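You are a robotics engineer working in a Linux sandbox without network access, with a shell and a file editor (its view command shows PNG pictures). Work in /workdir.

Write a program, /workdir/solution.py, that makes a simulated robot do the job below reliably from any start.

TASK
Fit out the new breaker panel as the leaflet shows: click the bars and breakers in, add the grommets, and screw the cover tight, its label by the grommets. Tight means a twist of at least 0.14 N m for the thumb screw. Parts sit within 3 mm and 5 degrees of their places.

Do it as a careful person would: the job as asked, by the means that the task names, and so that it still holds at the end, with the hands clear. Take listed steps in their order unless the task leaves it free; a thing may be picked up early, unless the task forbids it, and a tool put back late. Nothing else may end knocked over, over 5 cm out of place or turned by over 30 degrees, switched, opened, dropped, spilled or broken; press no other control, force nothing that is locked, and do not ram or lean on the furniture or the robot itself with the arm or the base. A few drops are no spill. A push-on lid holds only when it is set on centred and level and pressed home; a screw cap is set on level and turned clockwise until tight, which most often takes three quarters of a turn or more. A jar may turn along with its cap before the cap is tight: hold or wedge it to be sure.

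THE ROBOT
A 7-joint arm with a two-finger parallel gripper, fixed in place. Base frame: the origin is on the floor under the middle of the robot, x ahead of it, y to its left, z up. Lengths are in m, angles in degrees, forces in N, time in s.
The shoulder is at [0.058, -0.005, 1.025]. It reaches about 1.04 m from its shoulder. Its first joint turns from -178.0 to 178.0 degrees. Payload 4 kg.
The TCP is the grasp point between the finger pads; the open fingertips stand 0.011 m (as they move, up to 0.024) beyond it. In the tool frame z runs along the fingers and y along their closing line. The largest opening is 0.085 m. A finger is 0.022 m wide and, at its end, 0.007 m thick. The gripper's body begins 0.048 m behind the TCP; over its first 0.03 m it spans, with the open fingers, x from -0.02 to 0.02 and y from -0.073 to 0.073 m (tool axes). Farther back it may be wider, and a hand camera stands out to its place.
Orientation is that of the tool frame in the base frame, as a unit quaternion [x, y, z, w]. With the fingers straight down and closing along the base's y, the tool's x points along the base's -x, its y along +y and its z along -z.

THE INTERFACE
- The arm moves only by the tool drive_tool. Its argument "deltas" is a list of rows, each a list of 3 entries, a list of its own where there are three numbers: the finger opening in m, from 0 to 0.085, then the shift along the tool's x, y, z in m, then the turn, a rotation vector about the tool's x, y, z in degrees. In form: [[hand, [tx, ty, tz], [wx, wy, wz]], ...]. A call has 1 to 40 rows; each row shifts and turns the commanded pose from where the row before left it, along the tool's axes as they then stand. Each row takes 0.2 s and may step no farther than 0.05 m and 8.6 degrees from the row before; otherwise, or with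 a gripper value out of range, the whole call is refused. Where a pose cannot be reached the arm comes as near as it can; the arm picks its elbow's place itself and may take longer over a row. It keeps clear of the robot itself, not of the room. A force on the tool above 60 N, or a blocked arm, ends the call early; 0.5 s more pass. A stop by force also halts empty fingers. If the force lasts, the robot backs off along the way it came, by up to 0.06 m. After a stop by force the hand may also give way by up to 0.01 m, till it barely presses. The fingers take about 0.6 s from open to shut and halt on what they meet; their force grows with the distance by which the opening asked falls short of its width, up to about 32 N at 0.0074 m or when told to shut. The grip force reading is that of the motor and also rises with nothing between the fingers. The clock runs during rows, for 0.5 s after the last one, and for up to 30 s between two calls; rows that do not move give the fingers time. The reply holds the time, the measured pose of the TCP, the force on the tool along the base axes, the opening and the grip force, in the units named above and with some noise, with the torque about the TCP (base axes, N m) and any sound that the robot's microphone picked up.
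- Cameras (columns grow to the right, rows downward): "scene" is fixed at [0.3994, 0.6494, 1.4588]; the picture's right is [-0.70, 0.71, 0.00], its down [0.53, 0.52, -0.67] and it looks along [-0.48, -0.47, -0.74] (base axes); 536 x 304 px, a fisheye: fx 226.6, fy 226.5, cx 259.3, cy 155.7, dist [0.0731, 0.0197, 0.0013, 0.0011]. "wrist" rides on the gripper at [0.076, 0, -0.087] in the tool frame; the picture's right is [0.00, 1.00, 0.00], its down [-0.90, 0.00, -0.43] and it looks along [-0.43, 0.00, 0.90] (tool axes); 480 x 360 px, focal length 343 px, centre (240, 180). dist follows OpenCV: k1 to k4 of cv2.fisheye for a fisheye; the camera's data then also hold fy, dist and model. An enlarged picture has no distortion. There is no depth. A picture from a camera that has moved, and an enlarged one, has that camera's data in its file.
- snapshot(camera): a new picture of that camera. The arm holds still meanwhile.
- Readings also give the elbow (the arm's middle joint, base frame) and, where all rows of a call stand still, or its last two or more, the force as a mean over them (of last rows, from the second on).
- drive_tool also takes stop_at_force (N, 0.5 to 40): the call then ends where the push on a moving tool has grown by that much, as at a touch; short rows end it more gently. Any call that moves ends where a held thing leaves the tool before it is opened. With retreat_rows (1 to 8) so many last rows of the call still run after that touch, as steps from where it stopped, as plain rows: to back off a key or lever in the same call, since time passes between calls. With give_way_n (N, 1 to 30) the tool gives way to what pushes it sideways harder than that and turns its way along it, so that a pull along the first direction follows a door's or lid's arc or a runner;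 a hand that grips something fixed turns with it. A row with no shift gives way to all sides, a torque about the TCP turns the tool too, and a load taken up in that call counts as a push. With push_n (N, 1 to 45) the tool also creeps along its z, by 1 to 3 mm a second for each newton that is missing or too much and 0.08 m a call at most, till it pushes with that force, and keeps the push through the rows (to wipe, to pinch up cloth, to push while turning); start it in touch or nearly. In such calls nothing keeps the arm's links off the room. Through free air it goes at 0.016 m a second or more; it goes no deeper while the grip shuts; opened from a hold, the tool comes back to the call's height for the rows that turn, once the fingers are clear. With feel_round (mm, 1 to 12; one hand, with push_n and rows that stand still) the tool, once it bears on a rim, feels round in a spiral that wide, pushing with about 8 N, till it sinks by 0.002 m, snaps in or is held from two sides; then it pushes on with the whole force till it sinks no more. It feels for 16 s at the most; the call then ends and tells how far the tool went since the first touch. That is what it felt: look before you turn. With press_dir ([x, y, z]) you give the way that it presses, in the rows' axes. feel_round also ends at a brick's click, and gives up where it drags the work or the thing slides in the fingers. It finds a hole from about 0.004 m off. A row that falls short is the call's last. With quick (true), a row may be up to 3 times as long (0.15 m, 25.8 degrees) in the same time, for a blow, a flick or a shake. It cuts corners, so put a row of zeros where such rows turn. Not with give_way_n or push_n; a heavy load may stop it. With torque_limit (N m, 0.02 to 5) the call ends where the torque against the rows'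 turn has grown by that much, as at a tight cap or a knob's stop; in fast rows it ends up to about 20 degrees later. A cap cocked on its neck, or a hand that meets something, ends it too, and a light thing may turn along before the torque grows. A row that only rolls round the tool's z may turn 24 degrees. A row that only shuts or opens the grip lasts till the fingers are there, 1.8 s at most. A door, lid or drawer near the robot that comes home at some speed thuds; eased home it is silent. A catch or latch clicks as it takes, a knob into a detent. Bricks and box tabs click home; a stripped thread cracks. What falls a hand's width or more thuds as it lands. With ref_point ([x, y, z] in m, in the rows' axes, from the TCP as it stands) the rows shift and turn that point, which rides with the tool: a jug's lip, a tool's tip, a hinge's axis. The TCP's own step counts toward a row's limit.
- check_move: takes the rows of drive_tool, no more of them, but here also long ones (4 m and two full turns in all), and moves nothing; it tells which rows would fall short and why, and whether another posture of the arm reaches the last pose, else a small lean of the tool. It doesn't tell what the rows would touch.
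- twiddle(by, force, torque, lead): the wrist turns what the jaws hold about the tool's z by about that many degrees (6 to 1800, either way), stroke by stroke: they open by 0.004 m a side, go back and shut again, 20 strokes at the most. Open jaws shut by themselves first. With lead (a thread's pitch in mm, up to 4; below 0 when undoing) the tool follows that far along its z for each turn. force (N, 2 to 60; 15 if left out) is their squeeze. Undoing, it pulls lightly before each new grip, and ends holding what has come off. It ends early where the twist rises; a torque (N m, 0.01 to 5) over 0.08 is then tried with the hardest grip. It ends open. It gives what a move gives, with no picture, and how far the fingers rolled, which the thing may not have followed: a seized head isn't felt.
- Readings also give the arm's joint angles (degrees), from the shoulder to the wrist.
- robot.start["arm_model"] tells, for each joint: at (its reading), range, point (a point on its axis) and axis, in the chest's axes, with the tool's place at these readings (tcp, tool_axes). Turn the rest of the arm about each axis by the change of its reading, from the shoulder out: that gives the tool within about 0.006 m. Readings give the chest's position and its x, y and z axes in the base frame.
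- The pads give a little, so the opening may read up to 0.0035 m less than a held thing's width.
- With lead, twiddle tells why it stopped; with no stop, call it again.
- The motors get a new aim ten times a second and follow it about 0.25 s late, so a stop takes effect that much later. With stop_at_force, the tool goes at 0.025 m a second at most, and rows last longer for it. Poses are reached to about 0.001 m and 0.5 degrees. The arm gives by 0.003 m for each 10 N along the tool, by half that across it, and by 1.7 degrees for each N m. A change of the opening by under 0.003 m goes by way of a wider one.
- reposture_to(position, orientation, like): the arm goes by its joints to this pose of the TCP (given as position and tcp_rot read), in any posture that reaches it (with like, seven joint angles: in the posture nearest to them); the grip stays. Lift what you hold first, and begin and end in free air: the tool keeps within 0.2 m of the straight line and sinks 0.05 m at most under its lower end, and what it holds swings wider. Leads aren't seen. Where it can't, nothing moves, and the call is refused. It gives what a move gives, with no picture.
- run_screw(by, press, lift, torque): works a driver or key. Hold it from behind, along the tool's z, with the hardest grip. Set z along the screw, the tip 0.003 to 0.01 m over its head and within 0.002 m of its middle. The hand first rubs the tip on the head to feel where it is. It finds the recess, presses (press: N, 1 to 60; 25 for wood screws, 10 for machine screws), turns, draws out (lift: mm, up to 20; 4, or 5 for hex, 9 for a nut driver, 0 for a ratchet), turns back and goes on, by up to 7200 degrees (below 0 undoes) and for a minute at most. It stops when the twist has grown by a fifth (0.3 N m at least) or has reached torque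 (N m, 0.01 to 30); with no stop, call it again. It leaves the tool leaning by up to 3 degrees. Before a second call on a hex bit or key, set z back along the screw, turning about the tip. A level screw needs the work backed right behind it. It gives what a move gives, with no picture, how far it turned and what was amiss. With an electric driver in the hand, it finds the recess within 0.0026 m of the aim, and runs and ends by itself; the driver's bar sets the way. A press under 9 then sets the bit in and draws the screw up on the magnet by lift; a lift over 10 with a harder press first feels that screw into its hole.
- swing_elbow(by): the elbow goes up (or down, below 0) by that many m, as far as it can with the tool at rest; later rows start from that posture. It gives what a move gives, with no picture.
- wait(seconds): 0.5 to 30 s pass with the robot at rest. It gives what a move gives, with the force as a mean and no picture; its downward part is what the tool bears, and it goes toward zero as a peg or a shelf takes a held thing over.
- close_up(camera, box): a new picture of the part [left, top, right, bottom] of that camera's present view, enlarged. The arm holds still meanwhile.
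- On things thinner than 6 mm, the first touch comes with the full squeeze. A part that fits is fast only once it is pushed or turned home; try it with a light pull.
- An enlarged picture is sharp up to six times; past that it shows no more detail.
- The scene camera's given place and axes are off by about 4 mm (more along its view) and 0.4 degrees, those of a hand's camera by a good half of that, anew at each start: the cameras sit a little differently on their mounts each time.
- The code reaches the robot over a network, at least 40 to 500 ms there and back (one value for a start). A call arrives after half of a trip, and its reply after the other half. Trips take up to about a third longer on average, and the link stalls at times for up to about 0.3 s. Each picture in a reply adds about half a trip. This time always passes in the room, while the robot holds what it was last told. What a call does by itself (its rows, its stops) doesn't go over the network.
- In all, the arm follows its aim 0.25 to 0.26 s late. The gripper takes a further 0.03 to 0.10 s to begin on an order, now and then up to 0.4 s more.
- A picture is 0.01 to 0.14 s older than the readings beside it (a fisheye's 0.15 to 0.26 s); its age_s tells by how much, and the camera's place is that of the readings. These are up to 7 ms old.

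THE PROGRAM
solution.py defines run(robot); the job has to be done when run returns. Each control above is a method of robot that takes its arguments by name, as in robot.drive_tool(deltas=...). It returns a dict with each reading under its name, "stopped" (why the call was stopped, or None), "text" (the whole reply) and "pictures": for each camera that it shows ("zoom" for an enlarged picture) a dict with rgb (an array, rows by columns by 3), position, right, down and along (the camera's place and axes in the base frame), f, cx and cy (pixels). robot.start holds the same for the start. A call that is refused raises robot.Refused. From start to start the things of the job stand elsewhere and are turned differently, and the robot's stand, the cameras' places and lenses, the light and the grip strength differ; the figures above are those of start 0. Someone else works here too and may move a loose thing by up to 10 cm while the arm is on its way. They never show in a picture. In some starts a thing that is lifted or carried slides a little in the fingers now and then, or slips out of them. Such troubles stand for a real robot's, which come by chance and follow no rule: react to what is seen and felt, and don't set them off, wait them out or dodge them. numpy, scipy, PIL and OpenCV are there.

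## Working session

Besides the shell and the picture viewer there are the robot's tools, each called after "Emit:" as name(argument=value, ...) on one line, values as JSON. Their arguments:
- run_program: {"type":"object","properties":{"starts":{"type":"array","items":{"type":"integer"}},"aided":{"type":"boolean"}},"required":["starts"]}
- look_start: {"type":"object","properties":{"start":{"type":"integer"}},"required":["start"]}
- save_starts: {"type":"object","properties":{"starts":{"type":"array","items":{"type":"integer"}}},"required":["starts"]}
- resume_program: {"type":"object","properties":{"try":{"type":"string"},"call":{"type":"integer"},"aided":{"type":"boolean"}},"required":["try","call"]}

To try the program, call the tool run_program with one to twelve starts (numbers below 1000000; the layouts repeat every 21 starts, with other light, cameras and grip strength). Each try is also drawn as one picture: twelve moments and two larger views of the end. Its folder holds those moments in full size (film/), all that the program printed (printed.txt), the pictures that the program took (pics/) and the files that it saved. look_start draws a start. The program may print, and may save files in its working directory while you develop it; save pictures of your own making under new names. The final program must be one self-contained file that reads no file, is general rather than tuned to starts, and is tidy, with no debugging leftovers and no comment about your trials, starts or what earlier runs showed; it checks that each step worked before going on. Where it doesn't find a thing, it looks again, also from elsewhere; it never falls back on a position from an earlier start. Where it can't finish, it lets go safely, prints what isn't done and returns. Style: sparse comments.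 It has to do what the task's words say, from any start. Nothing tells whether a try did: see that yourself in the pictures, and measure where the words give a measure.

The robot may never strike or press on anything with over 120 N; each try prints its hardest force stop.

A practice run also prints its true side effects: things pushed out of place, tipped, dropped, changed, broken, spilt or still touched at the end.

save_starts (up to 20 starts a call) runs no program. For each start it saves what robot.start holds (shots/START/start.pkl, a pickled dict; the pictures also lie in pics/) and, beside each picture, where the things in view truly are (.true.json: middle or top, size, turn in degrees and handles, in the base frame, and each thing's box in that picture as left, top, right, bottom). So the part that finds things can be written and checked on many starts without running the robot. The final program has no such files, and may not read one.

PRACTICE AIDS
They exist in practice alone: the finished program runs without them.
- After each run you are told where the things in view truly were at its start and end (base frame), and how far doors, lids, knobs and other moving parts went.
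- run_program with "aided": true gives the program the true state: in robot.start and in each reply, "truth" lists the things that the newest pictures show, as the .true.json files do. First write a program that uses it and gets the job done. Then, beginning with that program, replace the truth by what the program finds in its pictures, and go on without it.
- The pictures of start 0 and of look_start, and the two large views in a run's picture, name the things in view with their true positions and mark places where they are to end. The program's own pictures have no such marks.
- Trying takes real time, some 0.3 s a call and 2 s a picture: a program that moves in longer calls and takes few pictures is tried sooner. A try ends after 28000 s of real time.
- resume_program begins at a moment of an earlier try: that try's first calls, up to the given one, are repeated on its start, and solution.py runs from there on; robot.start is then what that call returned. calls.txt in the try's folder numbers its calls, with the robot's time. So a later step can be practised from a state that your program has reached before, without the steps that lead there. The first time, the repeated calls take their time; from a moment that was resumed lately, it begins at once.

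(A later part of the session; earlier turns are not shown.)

```bash
cd /workdir; ls; wc -l src/*.py dev/*; cat src/a_geometry.py src/b_shapes.py
```

```text
dev
my
pics
runs
shots
solution.py
src
start0
  198 src/a_geometry.py
  172 src/b_shapes.py
  326 src/c_vision.py
  139 src/d_arm.py
  163 src/e_scene.py
   36 dev/ba.py
    2 dev/build.sh
   23 dev/c1.py
   19 dev/c2.py
   10 dev/c3.py
   19 dev/e1.py
   37 dev/e2.py
   35 dev/e3.py
   38 dev/e4.py
   33 dev/e5.py
   36 dev/e6.py
   33 dev/fw.py
   46 dev/lib0.py
   32 dev/lib1.py
   13 dev/mont.py
   29 dev/t1.py
   11 dev/t2.py
   30 dev/t3.py
   20 dev/t4.py
   28 dev/t5.py
   36 dev/t6.py
   15 dev/t7.py
   11 dev/t8.py
   33 dev/t9.py
   58 dev/vis.py
   19 dev/x1.py
 1700 total
"""Fits out the bar breaker panel: bars, breakers, grommets, cover, thumb screws."""
import itertools

import cv2
import numpy as np
from scipy.spatial.transform import Rotation

MM = 0.001
EYE = np.eye(3)
UP = EYE[2]


# ---------------------------------------------------------------- geometry

def unit(v):
    v = np.asarray(v, float)
    return v / (np.linalg.norm(v, axis=-1, keepdims=True) + 1e-12)


def turn(vector):
    return Rotation.from_rotvec(vector, degrees=True).as_matrix()


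def about(axis, degrees):
    return turn(np.multiply.outer(degrees, EYE[axis]))


def turn_vector(R):
    return Rotation.from_matrix(R).as_rotvec(degrees=True)


def angle_of(R):
    return np.degrees(np.arccos(np.clip((np.trace(R, axis1=-2, axis2=-1) - 1) / 2, -1, 1)))


def between(a, b):
    return np.degrees(np.arccos(np.clip(np.sum(unit(a) * unit(b), -1), -1, 1)))


def swing(a, b):
    """The least turn that takes direction a to b, as a vector."""
    axis = np.cross(a, b)
    if np.linalg.norm(axis) < 1e-9:
        axis = np.cross(a, EYE[np.argmin(np.abs(a))])
    return unit(axis) * between(a, b)


def wrap(degrees):
    return (degrees + 180) % 360 - 180


def transposed(R):
    return np.swapaxes(R, -1, -2)


class Pose:
    """One rigid pose, or an array of them."""

    def __init__(self, p=(0, 0, 0), R=EYE):
        self.p, self.R = np.array(p, float), np.array(R, float)

    def __mul__(self, other):
        return Pose(self.p + (self.R @ other.p[..., None])[..., 0], self.R @ other.R)

    def __getitem__(self, index):
        return Pose(self.p[index], self.R[index])

    def __len__(self):
        return len(self.p)

    def inverse(self):
        back = transposed(self.R)
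        return Pose(-(back @ self.p[..., None])[..., 0], back)

    def of(self, points):
        points = np.asarray(points, float)
        if self.p.ndim == 1:
            return points @ self.R.T + self.p
        return points @ transposed(self.R) + self.p[:, None]

    def moved(self, by):
        return Pose(self.p + by, self.R)

    def raised(self, by):
        return self.moved(UP * by)

    def backed(self, by):
        return self.moved(-self.R[..., 2] * by)

    @property
    def yaw(self):
        return np.degrees(np.arctan2(self.R[1, 0], self.R[0, 0]))

    @staticmethod
    def stack(poses):
        return Pose([q.p for q in poses], [q.R for q in poses])

    @staticmethod
    def join(arrays):
        return Pose(np.concatenate([q.p for q in arrays]), np.concatenate([q.R for q in arrays]))


class Solids:
    """Oriented blocks; a round one is a cylinder about its z."""

    def __init__(self, centre, R, half, colour, round_):
        self.centre, self.R, self.half, self.colour, self.round = centre, R, half, colour, round_

    @staticmethod
    def of(rows):
        a = np.array([tuple(r) + (0,) * (8 - len(r)) for r in rows], float).reshape(-1, 8)
        ends = a[:, :6].reshape(-1, 3, 2) * MM
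        return Solids(ends.mean(2), np.tile(EYE, (len(a), 1, 1)), np.abs(ends[..., 1] - ends[..., 0]) / 2,
                      a[:, 6].astype(int), a[:, 7] > 0)

    @staticmethod
    def join(items):
        items = [s.fields() for s in items] or [Solids.of([]).fields()]
        return Solids(*map(np.concatenate, zip(*items)))

    def fields(self):
        return self.centre, self.R, self.half, self.colour, self.round

    def __getitem__(self, index):
        return Solids(*[f[index] for f in self.fields()])

    def __len__(self):
        return len(self.centre)

    def at(self, pose):
        return Solids(pose.of(self.centre), pose.R @ self.R, self.half, self.colour, self.round)

    def corners(self):
        signs = np.array(list(itertools.product((-1, 1), repeat=3)))
        return self.centre[:, None] + (signs * self.half[:, None]) @ transposed(self.R)

    def distances(self, points):
        """Signed distances, points by blocks."""
        q = np.einsum('pbi,bij->pbj', points[:, None] - self.centre, self.R)
        d = np.abs(q) - self.half
        d[:, self.round, :2] = (np.linalg.norm(q[..., :2], axis=-1) - self.half[:, 0])[:, self.round, None]
        return np.linalg.norm(np.maximum(d, 0), axis=-1) + np.minimum(d.max(-1), 0)

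    def hit(self, i, origin, rays):
        """How far along each ray block i is met; infinite for a miss."""
        o, v, half = (origin - self.centre[i]) @ self.R[i], rays @ self.R[i] + 1e-12, self.half[i]
        a, b = (-half - o) / v, (half - o) / v
        near, far = np.minimum(a, b), np.maximum(a, b)
        if self.round[i]:
            vv = v[..., 0] ** 2 + v[..., 1] ** 2
            mid = -(v[..., :2] @ o[:2]) / vv
            chord = mid ** 2 - (o[:2] @ o[:2] - half[0] ** 2) / vv
            chord = np.sign(chord) * np.sqrt(np.abs(chord))
            near[..., 0], far[..., 0] = mid - chord, mid + chord
        near = np.maximum(np.maximum(near[..., 0], near[..., 1]), near[..., 2])
        far = np.minimum(np.minimum(far[..., 0], far[..., 1]), far[..., 2])
        return np.where((near < far) & (far > 0), near, np.inf)

    def blocks(self, eye, points, slack):
        """Which points are hidden from the eye."""
        hidden = np.zeros(len(points), bool)
        if len(points):
            rays, far = unit(points - eye), np.linalg.norm(points - eye, axis=1)
            along = (self.centre - eye) @ rays.T
            aside = np.sum((self.centre - eye) ** 2, 1)[:, None] - along ** 2
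            for i in np.nonzero((aside < np.sum(self.half ** 2, 1)[:, None]).any(1))[0]:
                hidden |= self.hit(i, eye, rays) < far - slack
        return hidden


def gaps(body, poses, world, limit=0.03):
    """The gap between body and world at each pose, up to limit; below 0 they overlap."""
    result = np.full((len(poses), len(body)), limit)
    if not len(poses) or not len(world):
        return result
    centres = poses.of(body.centre)
    radii = np.linalg.norm(body.half, axis=1)
    for j in range(len(world)):
        local = (centres - world.centre[j]) @ world.R[j]
        outside = np.linalg.norm(np.maximum(np.abs(local) - world.half[j], 0), axis=-1)
        n, k = np.nonzero(outside - radii < result)
        if not len(n):
            continue
        t, a, b = local[n, k], world.half[j], body.half[k]
        C = world.R[j].T @ poses.R[n] @ body.R[k]
        A = np.abs(C)
        gap = np.maximum((np.abs(t) - a - np.einsum('nij,nj->ni', A, b)).max(1),
                         (np.abs(np.einsum('ni,nij->nj', t, C)) - b - a @ A).max(1))
        for i in range(3):
            u, v = (i + 1) % 3, (i + 2) % 3
            length = np.sqrt(np.maximum(1 - C[:, i] ** 2, 1e-4))
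            apart = np.abs(t[:, v, None] * C[:, u] - t[:, u, None] * C[:, v]) - a[u] * A[:, v] - a[v] * A[:, u] \
                - b[:, [1, 2, 0]] * A[:, i][:, [2, 0, 1]] - b[:, [2, 0, 1]] * A[:, i][:, [1, 2, 0]]
            gap = np.maximum(gap, np.where(length > 0.05, apart / length, -1).max(1))
        result[n, k] = np.minimum(result[n, k], gap)
    return result


# ---------------------------------------------------------------- shapes (mm)

WOOD, PALE, GREY, BLACK, RED, BLUE, YELLOW, GREEN, WHITE, BRASS, STEEL, OTHER = range(12)


def ring(centre, radius, axis=2, sign=1, count=10):
    """A round mark on a face, as edge rows: point, tangent, two normals, smooth, weight."""
    u, v, n = EYE[(axis + 1) % 3], EYE[(axis + 2) % 3], EYE[axis] * sign
    a = (np.arange(count)[:, None] + 0.5) * 2 * np.pi / count
    out, along = np.cos(a) * u + np.sin(a) * v, np.cos(a) * v - np.sin(a) * u
    return [np.r_[(centre + radius * o) * MM, t, n, n, 0] for o, t in zip(out, along)]


class Shape:
    """Blocks, with points sampled on their edges and faces for matching with pictures."""

    def __init__(self, name, rows, key, step, marks=(), same=(EYE,), rests=(EYE,), paint=(), bevel=0):
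        self.name, self.key, self.step, self.same, self.rests = name, key, step * MM, np.array(same), np.array(rests)
        self.solids, self.looks, self.bevel = Solids.of(rows), Solids.of(list(rows) + list(paint)), bevel * MM
        self.corners = self.solids.corners().reshape(-1, 3)
        self.middle = (self.corners.min(0) + self.corners.max(0)) / 2
        self.radius = np.linalg.norm(self.corners - self.middle, axis=1).max()
        self.colours = sorted(set(self.looks.colour))
        shuffled = np.random.default_rng(0).permutation
        self.edges = shuffled(self.sample_edges(self.step) + list(marks))
        self.skin = shuffled(self.sample_skin(self.step))

    def apart(self, turns, R):
        """The angles between turns of the shape, its symmetry aside."""
        return angle_of(transposed(turns)[..., None, :, :] @ (R @ self.same)).min(-1)

    def colour_at(self, points):
        inside = self.looks.distances(points) < 0
        last = len(self.looks) - 1 - inside[:, ::-1].argmax(1)
        return np.where(inside.any(1), self.looks.colour[last], -1)

    def sample_edges(self, step):
        rows, s = [], self.looks
        for centre, half, round_ in zip(s.centre, s.half, s.round):
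            if round_:
                count = 24
                for a in np.arange(count) * 360 / count:
                    out, along = about(2, a).T[:2]
                    for end in (-1, 1) if half[0] > step or a % 45 == 0 else ():
                        rows.append(np.r_[centre + out * half[0] + UP * end * half[2], along, out, UP * end, 0])
                    for z in (-0.6, 0, 0.6) if half[2] > step else ():
                        rows.append(np.r_[centre + out * half[0] + UP * z * half[2], UP,
                                          about(2, a - 180 / count)[:, 0], about(2, a + 180 / count)[:, 0], 1])
                continue
            for axis, i, j in itertools.product(range(3), (-1, 1), (-1, 1)):
                n, m = EYE[(axis + 1) % 3] * i, EYE[(axis + 2) % 3] * j
                count = int(2 * half[axis] / step + 0.6)
                for t in (np.arange(count) + 0.5) * 2 / max(count, 1) - 1:
                    rows.append(np.r_[centre + (n + m + EYE[axis] * t) * half, EYE[axis], n, m, 0])
        rows = np.array(rows)
        P, n, m = rows[:, :3], rows[:, 6:9] * 4e-5, rows[:, 9:12] * 4e-5
        own, above, beside, across = [self.colour_at(P + i * n + j * m) for i, j in ((-1, -1), (1, -1), (-1, 1), (1, 1))]
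        hidden = (above >= 0) & (beside >= 0)
        seamless = ((above == own) | (beside == own) | (above == across) & (above >= 0) & (across == own)
                    | (beside == across) & (beside >= 0) & (across == own))
        rows[above >= 0, 6:9] = rows[above >= 0, 9:12]
        rows[beside >= 0, 9:12] = rows[beside >= 0, 6:9]
        return list(rows[(rows[:, 12] > 0) | ~hidden & ~seamless])

    def sample_skin(self, step):
        """Rows of point, normal, area and colour."""
        rows, s = [], self.looks
        for centre, half, colour, round_ in zip(s.centre, s.half, s.colour, s.round):
            counts = np.maximum((2 * half / step / 1.3).round().astype(int), 1)
            ticks = [((np.arange(c) + 0.5) * 2 / c - 1) * h for c, h in zip(counts, half)]
            for axis, sign in itertools.product((2,) if round_ else range(3), (-1, 1)):
                spots = np.array(list(itertools.product(*ticks[:axis], [sign * half[axis]], *ticks[axis + 1:])))
                area = 4 * half.prod() / half[axis] / len(spots)
                rows += [np.r_[centre + q, EYE[axis] * sign, area, colour] for q in spots
                         if not round_ or np.hypot(*q[:2]) < half[0] * 0.9]
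            for out, z in itertools.product(about(2, np.arange(0, 360, 30))[:, :, 0], ticks[2]) if round_ else ():
                rows.append(np.r_[centre + out * half[0] + UP * z, out, np.pi * half[0] * half[2] / 3 / counts[2], colour])
        rows = np.array(rows)
        return rows[self.colour_at(rows[:, :3] + rows[:, 3:6] * 4e-5) < 0]

    def resting(self, x, y, floor, R):
        """The pose with that turn whose middle is over x, y and whose lowest point is on the floor."""
        p = np.array([x, y, 0.0]) - R @ self.middle
        p[2] = floor - (self.corners @ R[2]).min()
        return Pose(p, R)


def mirrored(x0, x1, y0, y1, *rest, x=(1, -1), y=(1, -1)):
    return [(i * x0, i * x1, j * y0, j * y1, *rest) for i in x for j in y]


def disc(x, y, radius, z0, z1, colour):
    return x - radius, x + radius, y - radius, y + radius, z0, z1, colour, 1


RIM, BUS, SEAT, NOTCH, PITCH = 66, 14, 32, 42, 19
HOLES = [(i * 147, j * 82) for i, j in ((-1, -1), (1, 1), (1, -1), (-1, 1))]
SIDES = [EYE, about(1, 90), about(1, -90), about(0, 90), about(0, -90), about(0, 180)]
HALF_TURNS = [EYE, about(2, 180), about(0, 180), about(1, 180)]


def panel_shape():
    rows = [(-160, 160, -95, 95, 1, 6, GREY), (-160, 160, 91, 95, 1, RIM, GREY), (-160, 160, -95, -91, 1, NOTCH, GREY),
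            (-115, 115, -42.7, 42.7, 6, BUS, BLACK)]
    rows += mirrored(156, 160, -95, 95, 1, RIM, GREY, y=(1,)) + mirrored(138, 156, 73, 91, 51, RIM, GREY)
    rows += mirrored(10.5, 69.5, -95, -91, NOTCH, RIM, GREY, y=(1,)) + mirrored(90.5, 160, -95, -91, NOTCH, RIM, GREY, y=(1,))
    rows += mirrored(-118, 118, 39.3, 42.7, 6, 20.3, BLACK, x=(1,)) + mirrored(160, 178, -9, 9, 0, 3, GREY, y=(1,))
    for y, colour in ((65, WHITE), (-65, GREEN)):
        rows += [(-73.5, 73.5, y - 9.5, y + 9.5, 6, SEAT, colour)]
        for wall in ((70.5, 73.5, y - 9.5, y + 9.5), (25, 73.5, y - 9.5, y - 6.5), (25, 73.5, y + 6.5, y + 9.5)):
            rows += mirrored(*wall, SEAT, 37.5, colour, y=(1,))
    paint = [(x - 1.4, x + 1.4, 12.5, 27.5, BUS, 20.5, OTHER) for x in np.arange(-5.5, 6) * PITCH]
    marks = [row for x, y in HOLES for row in ring((x, y, RIM), 2.75, count=12)]
    return Shape('panel', rows, GREEN, 8, marks, paint=paint)


def breaker_shape(name, poles, colour):
    w, t = poles * PITCH / 2 - 0.5, 5 if poles == 1 else 14.5
    rows = [(-w, w, -38, 38, 0, 49.5, BLACK), (-w, w, -22, 22, 49.5, 60, colour), (-t, t, -11.8, -3.8, 60, 70, colour)]
    paint = [disc((i - (poles - 1) / 2) * PITCH, -31, 3.6, 49.5, 49.7, STEEL) for i in range(poles)]
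    return Shape(name, rows, colour, 5, rests=SIDES[:5], paint=paint, bevel=1.3)


def bar_shape(name, colour):
    marks = [row for x in np.arange(-4.5, 5) * 13 for row in ring((x, 0, 15.5), 4, count=4)]
    return Shape(name, [(-70, 70, -6, 6, 0, 15.3, colour)], colour, 6, marks, HALF_TURNS[:2],
                 [SIDES[i] for i in (0, 1, 3, 5)], bevel=0.8)


def cover_shape():
    rows = mirrored(-160, 160, 23, 95, 0.5, 3, GREY, x=(1,)) + mirrored(115, 160, -23, 23, 0.5, 3, GREY, y=(1,))
    rows += [(-30, 30, 52, 58, 3, 25, BLACK)]
    marks = [row for x, y in HOLES for row in ring((x, y, 3), 3.5, count=12)]
    return Shape('cover', rows, GREY, 14, marks, paint=[(-114, 114, -73, -29.3, 3, 3.2, WHITE)], bevel=0.5)


PANEL = panel_shape()
GROUND_BAR, NEUTRAL_BAR = bar_shape('ground bar', BRASS), bar_shape('neutral bar', STEEL)
MAIN, DOUBLE = breaker_shape('main breaker', 2, BLACK), breaker_shape('double breaker', 2, GREEN)
RED_20, BLUE_15, YELLOW_GF = [breaker_shape(name + ' breaker', 1, colour)
                              for name, colour in (('red', RED), ('blue', BLUE), ('yellow', YELLOW))]
GROMMET = Shape('grommet', mirrored(-15, 15, 2.5, 6.5, 0, 24, BLACK, x=(1,)) + [(-10, 10, -2.5, 2.5, 0, 24, BLACK)],
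                BLACK, 3.5, same=HALF_TURNS, rests=[SIDES[i] for i in (0, 1, 3)], bevel=1.2)
COVER = cover_shape()
SCREW = Shape('thumb screw', [disc(0, 0, 9.5, 14, 28, STEEL), disc(0, 0, 2.5, 0, 14, STEEL)], STEEL, 3.5,
              same=about(2, np.arange(0, 360, 15)), rests=[SIDES[i] for i in (0, 1, 5)], bevel=0.5)
LEAFLET = Shape('leaflet', [(-210, 210, 0, 300, -4, 0, WHITE)], WHITE, 14, rests=[about(0, 60)])
STRIP = Shape('screw strip', [(-85, 85, -14, 14, 0, 16, PALE)], PALE, 8, same=HALF_TURNS[:2])
REST = Shape('cover rest', [(-80, 80, -8, 8, 0, 18, PALE)], PALE, 8, same=HALF_TURNS[:2])
BENCH = Solids.of([(-650, 650, -275, 400, -100, 0, WOOD), (-1500, 1500, 400, 500, 0, 1000, OTHER),
                   (680, 800, -1500, 1500, 0, 1000, OTHER)])


def fingertip(opening):
    """How far the fingertips stand beyond the TCP."""
    return np.interp(opening, [0, 0.02, 0.03, 0.044, 0.06, 0.072, 0.085],
                     [0.0243, 0.0243, 0.0236, 0.0219, 0.0187, 0.0154, 0.0109])


def hand_shape(opening):
    """The first four blocks are the fingers' ends."""
    y, z = opening / 2 / MM, fingertip(opening) / MM
    rows = mirrored(-11, 11, y, y + 7.5, z - 6, z, BLACK, x=(1,)) + mirrored(-11, 11, y, y + 13, z - 37, z - 6, BLACK, x=(1,))
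    rows += mirrored(-15, 15, y + 2, y + 31, z - 58, z - 37, BLACK, x=(1,))
    rows += mirrored(-20, 20, max(y - 12, 0), max(y + 31, 50), -48, z - 50, BLACK, x=(1,))
    reach = max(y + 31, 63)
    rows += [(-20, 20, -reach, reach, -93, -48, BLACK), (-56, -30, -16, 16, -120, -77, BLACK),
             (35, 99, -15, 15, -122, -77, BLACK), (30, 80, -49, 49, -172, -123, BLACK),
             (-37, 37, -37, 37, -150, -90, BLACK), (-45, 45, -45, 45, -355, -150, BLACK)]
    return Solids.of(rows)
```

```bash
cd /workdir; cat src/c_vision.py
```

```text
# ---------------------------------------------------------------- pictures

# Colour, share, then mean and spread of log red/green, log blue/green and log brightness, all relative to the table.
TONES = np.array([
    (WOOD, 0, 0.2, -0.03, 0.06, -0.60, 0.03, 0.05, 0.30), (WOOD, 0, 0.8, 0.00, 0.00, 0.00, 0.02, 0.03, 0.14),
    (PALE, 0, 0.8, -0.03, 0.03, 0.43, 0.03, 0.04, 0.13), (PALE, 0, 0.2, -0.10, 0.12, 0.42, 0.02, 0.07, 0.10),
    (PALE, 1, 1.0, 0.02, 0.01, -0.67, 0.03, 0.05, 0.18), (GREY, 0, 1.0, -0.13, 0.22, 0.05, 0.02, 0.03, 0.25),
    (GREY, 1, 0.2, -0.22, 0.27, -0.78, 0.06, 0.05, 0.22), (GREY, 1, 0.8, -0.14, 0.23, -0.38, 0.03, 0.04, 0.23),
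    (BLACK, 0, 0.2, -0.13, 0.25, -1.33, 0.03, 0.04, 0.27), (BLACK, 0, 0.8, -0.11, 0.21, -0.54, 0.02, 0.03, 0.25),
    (BLACK, 1, 1.0, -0.06, 0.15, -0.95, 0.04, 0.06, 0.22), (RED, 0, 1.0, 0.53, 0.17, -0.15, 0.27, 0.03, 0.30),
    (RED, 1, 1.0, 0.78, 0.12, -0.84, 0.08, 0.05, 0.16), (BLUE, 0, 1.0, -0.27, 0.58, -0.14, 0.07, 0.10, 0.22),
    (BLUE, 1, 1.0, -0.31, 0.64, -0.85, 0.07, 0.06, 0.22), (YELLOW, 0, 1.0, 0.05, -0.67, 0.07, 0.04, 0.19, 0.15),
    (YELLOW, 1, 1.0, 0.11, -0.83, -0.53, 0.03, 0.16, 0.20), (GREEN, 0, 1.0, -0.48, -0.09, -0.21, 0.08, 0.06, 0.13),
    (GREEN, 1, 1.0, -0.37, 0.06, -0.95, 0.09, 0.08, 0.41), (WHITE, 0, 1.0, -0.11, 0.19, 0.48, 0.02, 0.03, 0.15),
    (WHITE, 1, 1.0, -0.10, 0.15, 0.18, 0.02, 0.04, 0.35), (BRASS, 0, 0.6, 0.00, -0.20, 0.17, 0.04, 0.06, 0.21),
    (BRASS, 0, 0.4, -0.09, 0.00, 0.43, 0.03, 0.13, 0.15), (BRASS, 1, 0.7, 0.13, -0.34, -0.63, 0.03, 0.08, 0.15),
    (BRASS, 1, 0.3, 0.05, -0.15, -0.34, 0.04, 0.09, 0.29), (STEEL, 0, 0.2, -0.18, 0.27, 0.00, 0.04, 0.05, 0.15),
    (STEEL, 0, 0.8, -0.12, 0.21, 0.37, 0.02, 0.03, 0.27), (STEEL, 1, 0.8, -0.02, 0.04, -0.34, 0.02, 0.04, 0.23),
    (STEEL, 1, 0.2, -0.09, 0.16, 0.04, 0.03, 0.04, 0.33), (OTHER, 0, 0.5, -0.10, 0.10, -0.40, 0.25, 0.30, 0.60),
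], np.float32)
TABLE_TONE = np.array([0.14, -0.23, 5.15], np.float32)


def camera_pose(picture):
    u, _, v = np.linalg.svd(np.array([picture['right'], picture['down'], picture['along']], float).T)
    return Pose(picture['position'], u @ v)


def tones_of(rgb):
    r, g, b = np.moveaxis(np.log(rgb.astype(np.float32) + 20), -1, 0)
    return np.stack([r - g, b - g, (r + g + b) / 3], -1)


def table_tone(tones, guess):
    """The commonest wood-like tone of a picture, or the guess where it shows too little wood."""
    tones = tones[::3, ::3].reshape(-1, 3)
    tone = guess
    for spread in ((0.05, 0.07, 0.3), (0.035, 0.05, 0.2), (0.025, 0.035, 0.15), (0.02, 0.03, 0.12)):
        weights = np.exp(-0.5 * (((tones - tone) / spread) ** 2).sum(1))
        if weights.mean() < 0.008:
            return guess
        tone = (weights @ tones / weights.sum()).astype(np.float32)
    return tone


class View:
    """A wrist picture, prepared for matching. Colours and depths are kept at half size."""

    def __init__(self, picture, arm):
        self.arm, self.tool, self.raw, self.rgb = arm, arm.pose, camera_pose(picture), picture['rgb']
        self.f, self.centre = picture['f'], np.array([picture['cx'], picture['cy']]) - 0.5
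        self.size = np.array(self.rgb.shape[1::-1])
        self.fingers = hand_shape(arm.width)[:8].at(arm.pose)
        smooth = cv2.GaussianBlur(self.rgb.astype(np.float32), (0, 0), 0.7)
        dx, dy = cv2.Sobel(smooth, -1, 1, 0, scale=1 / 8), cv2.Sobel(smooth, -1, 0, 1, scale=1 / 8)
        xx, xy, yy = (dx * dx).mean(2), (dx * dy).mean(2), (dy * dy).mean(2)
        field = np.dstack([xx - yy, 2 * xy]) / (xx + yy + (2.5 + 0.025 * smooth.mean(2)) ** 2)[..., None]
        self.field = cv2.resize(field, None, fx=0.5, fy=0.5, interpolation=cv2.INTER_AREA)
        tones = tones_of(cv2.resize(self.rgb, None, fx=0.5, fy=0.5, interpolation=cv2.INTER_AREA))
        self.tone = table_tone(tones, arm.tone)
        odds = np.zeros((OTHER + 1, 2) + tones.shape[:2], np.float32)
        tones = np.moveaxis(tones - self.tone, -1, 0).copy()
        for colour, side, share, *row in TONES:
            z = sum(((tones[i] - row[i]) / row[i + 3]) ** 2 for i in range(3))
            z = np.square(1 / (1 + z / 9))
            odds[int(colour), int(side)] += share / np.prod(row[3:]) * z * z * z
        self.odds = (odds / odds.sum((0, 1))).astype(np.float16)
        self.depth = self.expected = self.world = None

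    @property
    def pose(self):
        return self.raw * self.arm.mount

    def project(self, points):
        q = self.pose.inverse().of(points)
        return q[..., :2] / np.maximum(q[..., 2:], 1e-3) * self.f + self.centre, q[..., 2]

    def rays(self, pixels):
        return np.concatenate([(pixels - self.centre) / self.f, np.ones(pixels.shape[:-1] + (1,))], -1) @ self.pose.R.T

    def shows(self, points, margin=0):
        pixels, depth = self.project(points)
        return (depth > 0.03) & np.all((pixels >= margin) & (pixels <= self.size - 1 - margin), -1)

    def expect(self, world):
        """Renders what is known, so that only the rest counts as evidence."""
        self.world, eye = world, self.pose.p
        shape = self.odds.shape[2:]
        rays = self.rays(np.dstack(np.meshgrid(np.arange(shape[1]), np.arange(shape[0]))) * 2 + 0.5)
        self.depth, colours = np.full(shape, 9, np.float32), np.full(shape, OTHER)
        solids = Solids.join([world, self.fingers])
        pixels, depth = self.project(solids.corners())
        low = np.where(depth.min(1, keepdims=True) > 0.01, pixels.min(1) // 2, 0)
        high = np.where(depth.min(1, keepdims=True) > 0.01, pixels.max(1) // 2 + 2, self.size)
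        low, high = [np.clip(a, 0, shape[::-1]).astype(int) for a in (low, high)]
        for i in np.nonzero((high > low).all(1) & (depth.max(1) > 0))[0]:
            part = np.s_[low[i, 1]:high[i, 1], low[i, 0]:high[i, 0]]
            far = solids.hit(i, eye, rays[part]) * (i < len(world) or 1e-3)
            nearer = far < self.depth[part]
            self.depth[part][nearer], colours[part][nearer] = far[nearer], solids.colour[i]
        points = rays * self.depth[..., None]
        normals = np.cross(np.gradient(points, axis=0), np.gradient(points, axis=1))
        self.labels = colours * 2 + (np.abs(unit(normals)[..., 2]) < 0.6)
        self.expected = np.where(colours == OTHER, 0.3, 0).astype(np.float32)
        for label in np.unique(self.labels):
            near = cv2.dilate((self.labels == label).astype(np.uint8), np.ones((3, 3)))
            self.expected = np.maximum(self.expected, near * self.odds[label // 2, label % 2])
        self.depth[[0, -1]], self.depth[:, [0, -1]] = 0, 0
        return self

    def gain(self, colour):
        """By how much each pixel looks more like a top or a side of this colour than like what is expected there."""
        return np.clip(np.log((self.odds[colour].astype(np.float32) + 0.005) / (self.expected + 0.012)) / 2.5, -1, 1)

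    def outline(self, shape, pose):
        """The shape's edge rows that the picture can show, moved onto the rounding of the edges."""
        rows, eye = shape.edges, pose.inverse().of(self.pose.p)
        a, b = [np.sum((eye - rows[:, :3]) * rows[:, i:i + 3], 1) for i in (6, 9)]
        seen = np.where(rows[:, 12] > 0, a * b < 0, np.maximum(a, b) > 0.01) & self.shows(pose.of(rows[:, :3]), 4)
        others = Solids.join([shape.solids.at(pose), self.fingers] + [self.world] * (self.world is not None))
        seen[seen] = ~others.blocks(self.pose.p, pose.of(rows[seen, :3]), 0.001)
        rows, a, b = rows[seen], a[seen, None], b[seen, None]
        n, m = rows[:, 6:9], rows[:, 9:12]
        out = unit(np.where(a * b < 0, n * np.abs(b) + m * np.abs(a), n + m))
        rows[:, :3] += shape.bevel * (out - n - m) * (np.sum(n * m, 1, keepdims=True) < 0.5)
        return rows

    def match(self, rows, pose, reach):
        """For each edge row, the plane through the eye that holds the picture's edge, and its strength.
        Over a long reach the rows first vote on one shift for all."""
        points = pose.of(rows[:, :3])
        pixels, depth = self.project(points)
        along = unit(self.project(points + rows[:, 3:6] @ pose.R.T * 1e-4)[0] - pixels)
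        across = along[:, ::-1] * [1, -1]
        scale = self.f / np.median(depth)
        spread, leap = max(min(reach, 0.0015) * scale, 0.9), int(reach * scale * 1.3) * (reach > 0.002)
        steps = np.arange(-int(2 * spread + 1.5 * leap) - 3, int(2 * spread + 1.5 * leap) + 4)
        grid = pixels[:, None, None] + steps[:, None, None] * across[:, None, None] \
            + np.array([-1.5, 0, 1.5])[:, None] * along[:, None, None]
        grid = grid.reshape(len(rows), -1, 2).astype(np.float32)
        profile = cv2.remap(self.rgb, grid, None, cv2.INTER_LINEAR, borderMode=cv2.BORDER_REPLICATE)
        profile = profile.reshape(len(rows), -1, 3, 3).mean(2)
        slope = np.sqrt(((profile[:, 2:] - profile[:, :-2]) ** 2).mean(-1))
        left, mid, right = slope[:, :-2], slope[:, 1:-1], slope[:, 2:]
        offsets = steps[2:-2] + 0.5 * (left - right) / np.minimum(left - 2 * mid + right, -1e-6)
        strength = mid / (mid + 10 + 0.1 * profile[:, 2:-2].mean(-1)) * ((mid >= left) & (mid > right))
        index, shift = np.arange(len(rows)), 0
        if leap:
            votes = cv2.GaussianBlur(strength, (0, 1), 0.5 + 0.0004 * scale)
            shifts = np.array(list(itertools.product(np.linspace(-leap, leap, 2 * min(leap, 12) + 1), repeat=2)))
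            sums = votes[index, (shifts @ across.T).round().astype(int) - steps[2]].sum(1)
            shift = across @ shifts[np.argmax(sums * (1 - 0.05 * (shifts ** 2).sum(1) / leap ** 2))][:, None]
        best = index, np.argmax(strength * np.exp(-0.5 * ((offsets - shift) / spread) ** 2), 1)
        found = pixels + np.clip(offsets[best], steps[0], steps[-1])[:, None] * across
        return points, unit(np.cross(self.rays(found), self.rays(found + along))), strength[best], depth / self.f


def align(shape, pose, views, slack=(0.01,) * 3 + (0.2,) * 3, reaches=(3, 2, 1.5, 1, 0.7, 0.5), calibrate=False):
    """Fits the pose to the pictures' edges, held back by slack (m, rad); also gives the share of edges that fit."""
    outlines = [(view, view.outline(shape, pose)) for view in views]
    outlines = [(view, rows) for view, rows in outlines if len(rows) > 3]
    if not outlines:
        return pose, 0.0
    arm = views[0].arm
    prior = np.r_[slack, (0.003,) * 3 + (0.005,) * 3 if calibrate else ()] ** -2.0
    total = np.zeros(len(prior))
    if calibrate:
        total[6:] = np.r_[arm.mount.p, np.radians(turn_vector(arm.mount.R))]
    for reach in np.array(reaches) * MM:
        H, g, fits = np.diag(prior), prior * total, []
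        middle = pose.of(shape.middle)
        for view, rows in outlines:
            points, normals, strength, grain = view.match(rows, pose, reach)
            eye = view.pose
            miss = np.sum(normals * (points - eye.p), 1)
            J = np.c_[normals, np.cross(points - middle, normals)]
            if calibrate:
                J = np.c_[J, -normals @ eye.R, -np.cross(points - eye.p, normals) @ eye.R]
            weights = strength ** 2 / (1 + (miss / np.maximum(0.7 * reach, 0.6 * grain)) ** 2) ** 2 / (grain + 0.0005) ** 2
            H, g = H + J.T * weights @ J, g + J.T @ (weights * miss)
            fits.append(np.minimum(2.2 * strength, 1) * np.exp(-0.5 * (miss / (0.7 * grain + 0.0004)) ** 2))
        step = -np.linalg.solve(H, g)
        total += step
        R = turn(np.degrees(step[3:6]))
        pose = Pose(middle + step[:3] + R @ (pose.p - middle), R @ pose.R)
        if calibrate:
            arm.mount = arm.mount * Pose(step[6:9], turn(np.degrees(step[9:])))
    return pose, np.concatenate(fits).mean()


class Evidence:
    """Scores many poses of one shape against some pictures."""

    def __init__(self, shape, views, random):
        self.shape, self.views, self.random = shape, views, random
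        self.gains = [np.array([view.gain(c) for c in shape.colours]) for view in views]

    def pixels(self, view, seen, points):
        q = points.astype(np.float32) @ transposed(seen.R).astype(np.float32) + seen.p[:, None].astype(np.float32)
        scale = np.float32(view.f / 2) / np.maximum(q[..., 2], np.float32(0.01))
        height, width = view.depth.shape
        u = np.clip(q[..., 0] * scale + np.float32(view.centre[0] / 2 + 0.25), 0, width - 1).astype(np.int32)
        v = np.clip(q[..., 1] * scale + np.float32(view.centre[1] / 2 + 0.25), 0, height - 1).astype(np.int32)
        index = v * width + u
        return index, q[..., 2] < view.depth.ravel()[index] + np.float32(0.003), q

    def terms(self, poses, count):
        """Colour evidence, area seen, edge evidence and edge length seen."""
        shape = self.shape
        skin, edges = shape.skin[:count], shape.edges[:count]
        layer = 2 * np.searchsorted(shape.colours, skin[:, 7]) + (poses.R[:, 2] @ skin[:, 3:6].T < 0.6)
        share = skin[:, 6] * shape.skin[:, 6].sum() / skin[:, 6].sum()
        result = np.zeros((4, len(poses)))
        for view, gains in zip(self.views, self.gains):
            seen = view.pose.inverse() * poses
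            n = np.nonzero(view.shows(poses.of([shape.middle])[:, 0], -shape.radius * view.f / 0.25))[0]
            seen = seen[n]
            eye = seen.inverse().p
            far = np.linalg.norm(eye, axis=1)[:, None]

            def facing(rows, i):
                return (eye @ rows[:, i:i + 3].T - np.sum(rows[:, :3] * rows[:, i:i + 3], 1)) / far

            index, free, _ = self.pixels(view, seen, skin[:, :3])
            area = np.maximum(facing(skin, 3), 0) * free
            result[0, n] += (gains.ravel()[index + layer[n] * view.depth.size] * area) @ share
            result[1, n] += area @ share
            index, free, q = self.pixels(view, seen, edges[:, :3])
            a, b = facing(edges, 6), facing(edges, 9)
            free = free * np.where(a * b < 0, 1, (a > 0) * (edges[:, 12] == 0) * 0.7)
            t = edges[:, 3:6].astype(np.float32) @ transposed(seen.R).astype(np.float32)
            du, dv = t[..., 0] * q[..., 2] - q[..., 0] * t[..., 2], t[..., 1] * q[..., 2] - q[..., 1] * t[..., 2]
            field = view.field.reshape(-1, 2)[index]
            agree = (field[..., 0] * (dv * dv - du * du) - 2 * field[..., 1] * du * dv) / (du * du + dv * dv + 1e-12)
            length = shape.step * len(shape.edges) / len(edges)
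            result[2, n] += (agree * free).sum(1) * length
            result[3, n] += free.sum(1) * length
        return result

    def score(self, poses, count=None):
        colour, _, edge, length = self.terms(poses, count)
        return colour + (edge - 0.15 * length) * 1.5 * self.shape.step

    def guesses(self, count, turns, floor, within):
        """Poses that put a random telling point of the shape on a random pixel of its colour."""
        shape, random, poses = self.shape, self.random, []
        anchors = shape.skin[shape.skin[:, 7] == shape.key]
        maps = []
        for view, gains in zip(self.views, self.gains):
            gain = cv2.blur(gains[shape.colours.index(shape.key)].max(0), (2, 2)) * (view.depth > 0.01)
            v, u = np.nonzero(gain > 0.3)
            rays = view.rays(np.c_[u, v] * 2 + 0.5)
            keep = within(view.pose.p + rays * ((floor.level + 0.03 - view.pose.p[2]) / rays[:, 2])[:, None])
            maps.append((rays[keep], gain[v, u][keep] ** 2 / view.f ** 2))
        whole = sum(weights.sum() for _, weights in maps)
        for view, (rays, weights) in zip(self.views, maps):
            n = int(count * weights.sum() / (whole + 1e-12))
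            if n:
                rays, R = rays[random.choice(len(rays), n, p=weights / weights.sum())], turns(n)
                rows = anchors[random.integers(len(anchors), size=(n, 5))]
                facing = -np.einsum('nki,nji,nj->nk', rows[..., 3:6], R, rays) + random.random((n, 5))
                arm = np.einsum('nij,nj->ni', R, rows[np.arange(n), facing.argmax(1), :3])
                height = floor.level - (R[:, 2] @ shape.corners.T).min(1) + floor.spread * random.random(n)
                reach = (height + arm[:, 2] - view.pose.p[2]) / rays[:, 2]
                poses.append(Pose(view.pose.p + rays * reach[:, None] - arm, R))
        return floor.drop(shape, Pose.join(poses)) if poses else None

    def climb(self, poses, floor, tumble):
        """Improves each pose by random steps that grow smaller."""
        shape, random, n, tries = self.shape, self.random, len(poses), 36
        for size in (1, 0.8, 0.6, 0.45, 0.3, 0.2, 0.13, 0.08) * (1 + tumble):
            trial = poses[np.repeat(np.arange(n), tries)]
            spin = random.normal(size=(n * tries, 3)) * [tumble, tumble, 1] * size * min(1.5 / shape.radius ** 0.7, 14)
            spin[1::tries] = 0, 0, 180
            shift = random.normal(size=(n * tries, 3)) * size * (0.002 + 0.16 * shape.corners.std(0))
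            spin[::tries], shift[::tries], shift[1::tries] = 0, 0, 0
            spin[2::3] *= 0.2
            R = turn(spin) @ trial.R
            middle = trial.of([shape.middle])[:, 0] + np.einsum('nij,nj->ni', trial.R, shift)
            trial = floor.drop(shape, Pose(middle - R @ shape.middle, R))
            scores = self.score(trial, 110 if size > 0.25 else 260).reshape(n, tries)
            poses = trial[np.arange(n) * tries + scores.argmax(1)]
        return poses, scores.max(1)

    def search(self, turns, floor, within, count=3000, keep=8, tumble=False):
        """The likeliest poses, the best first."""
        poses = self.guesses(count, turns, floor, within)
        if poses is None:
            return []
        poses = poses[np.argsort(-self.score(poses, 70))[:400]]
        middles, chosen = poses.of([self.shape.middle])[:, 0], []
        for i in range(len(poses)):
            close = np.linalg.norm(middles[chosen] - middles[i], axis=1) < 0.5 * self.shape.radius + 0.005
            alike = self.shape.apart(poses.R[chosen], poses.R[i]) < 25
            if not (close & alike).any() and close.sum() < 2 + 4 * tumble and len(chosen) < keep:
                chosen.append(i)
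        poses, scores = self.climb(poses[chosen], floor, tumble)
        return [poses[i] for i in np.argsort(-scores) if scores[i] > 0]


class Floor:
    """Where a thing comes to rest: on a level, or on the known solids over it."""

    def __init__(self, level, solids=None, centre=None):
        self.level, self.spread, self.heights = level, 0, None
        if solids is not None:
            self.corner = centre[:2] - 0.4
            grid = np.dstack(np.meshgrid(*[np.arange(400) * 0.002 + c for c in self.corner], indexing='ij'))
            self.heights = np.full(grid.shape[:2], level)
            for i, corners in enumerate(solids.corners()):
                low, high = [np.clip((a[:2] - self.corner) / 0.002, 0, 400).astype(int)
                             for a in (corners.min(0), corners.max(0) + 0.002)]
                part, eye = np.s_[low[0]:high[0], low[1]:high[1]], np.r_[corners.mean(0)[:2], level + 50]
                rays = (np.dstack([grid[part], np.full(grid[part].shape[:2], level)]) - eye) / 50
                self.heights[part] = np.maximum(self.heights[part], eye[2] - solids.hit(i, eye, rays))
            self.heights, self.spread = cv2.erode(self.heights, np.ones((2, 2))), 0.06

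    def drop(self, shape, poses):
        lift = self.level - (poses.R[:, 2] @ shape.corners.T).min(1)
        if self.heights is not None:
            points = poses.of(shape.skin[:200, :3])
            cells = np.clip((points[..., :2] - self.corner) / 0.002 + 1, 0, 399).astype(int)
            lift = np.maximum(lift, (self.heights[cells[..., 0], cells[..., 1]] - points[..., 2]).max(1) + poses.p[:, 2])
        return Pose(np.c_[poses.p[:, :2], lift], poses.R)
```

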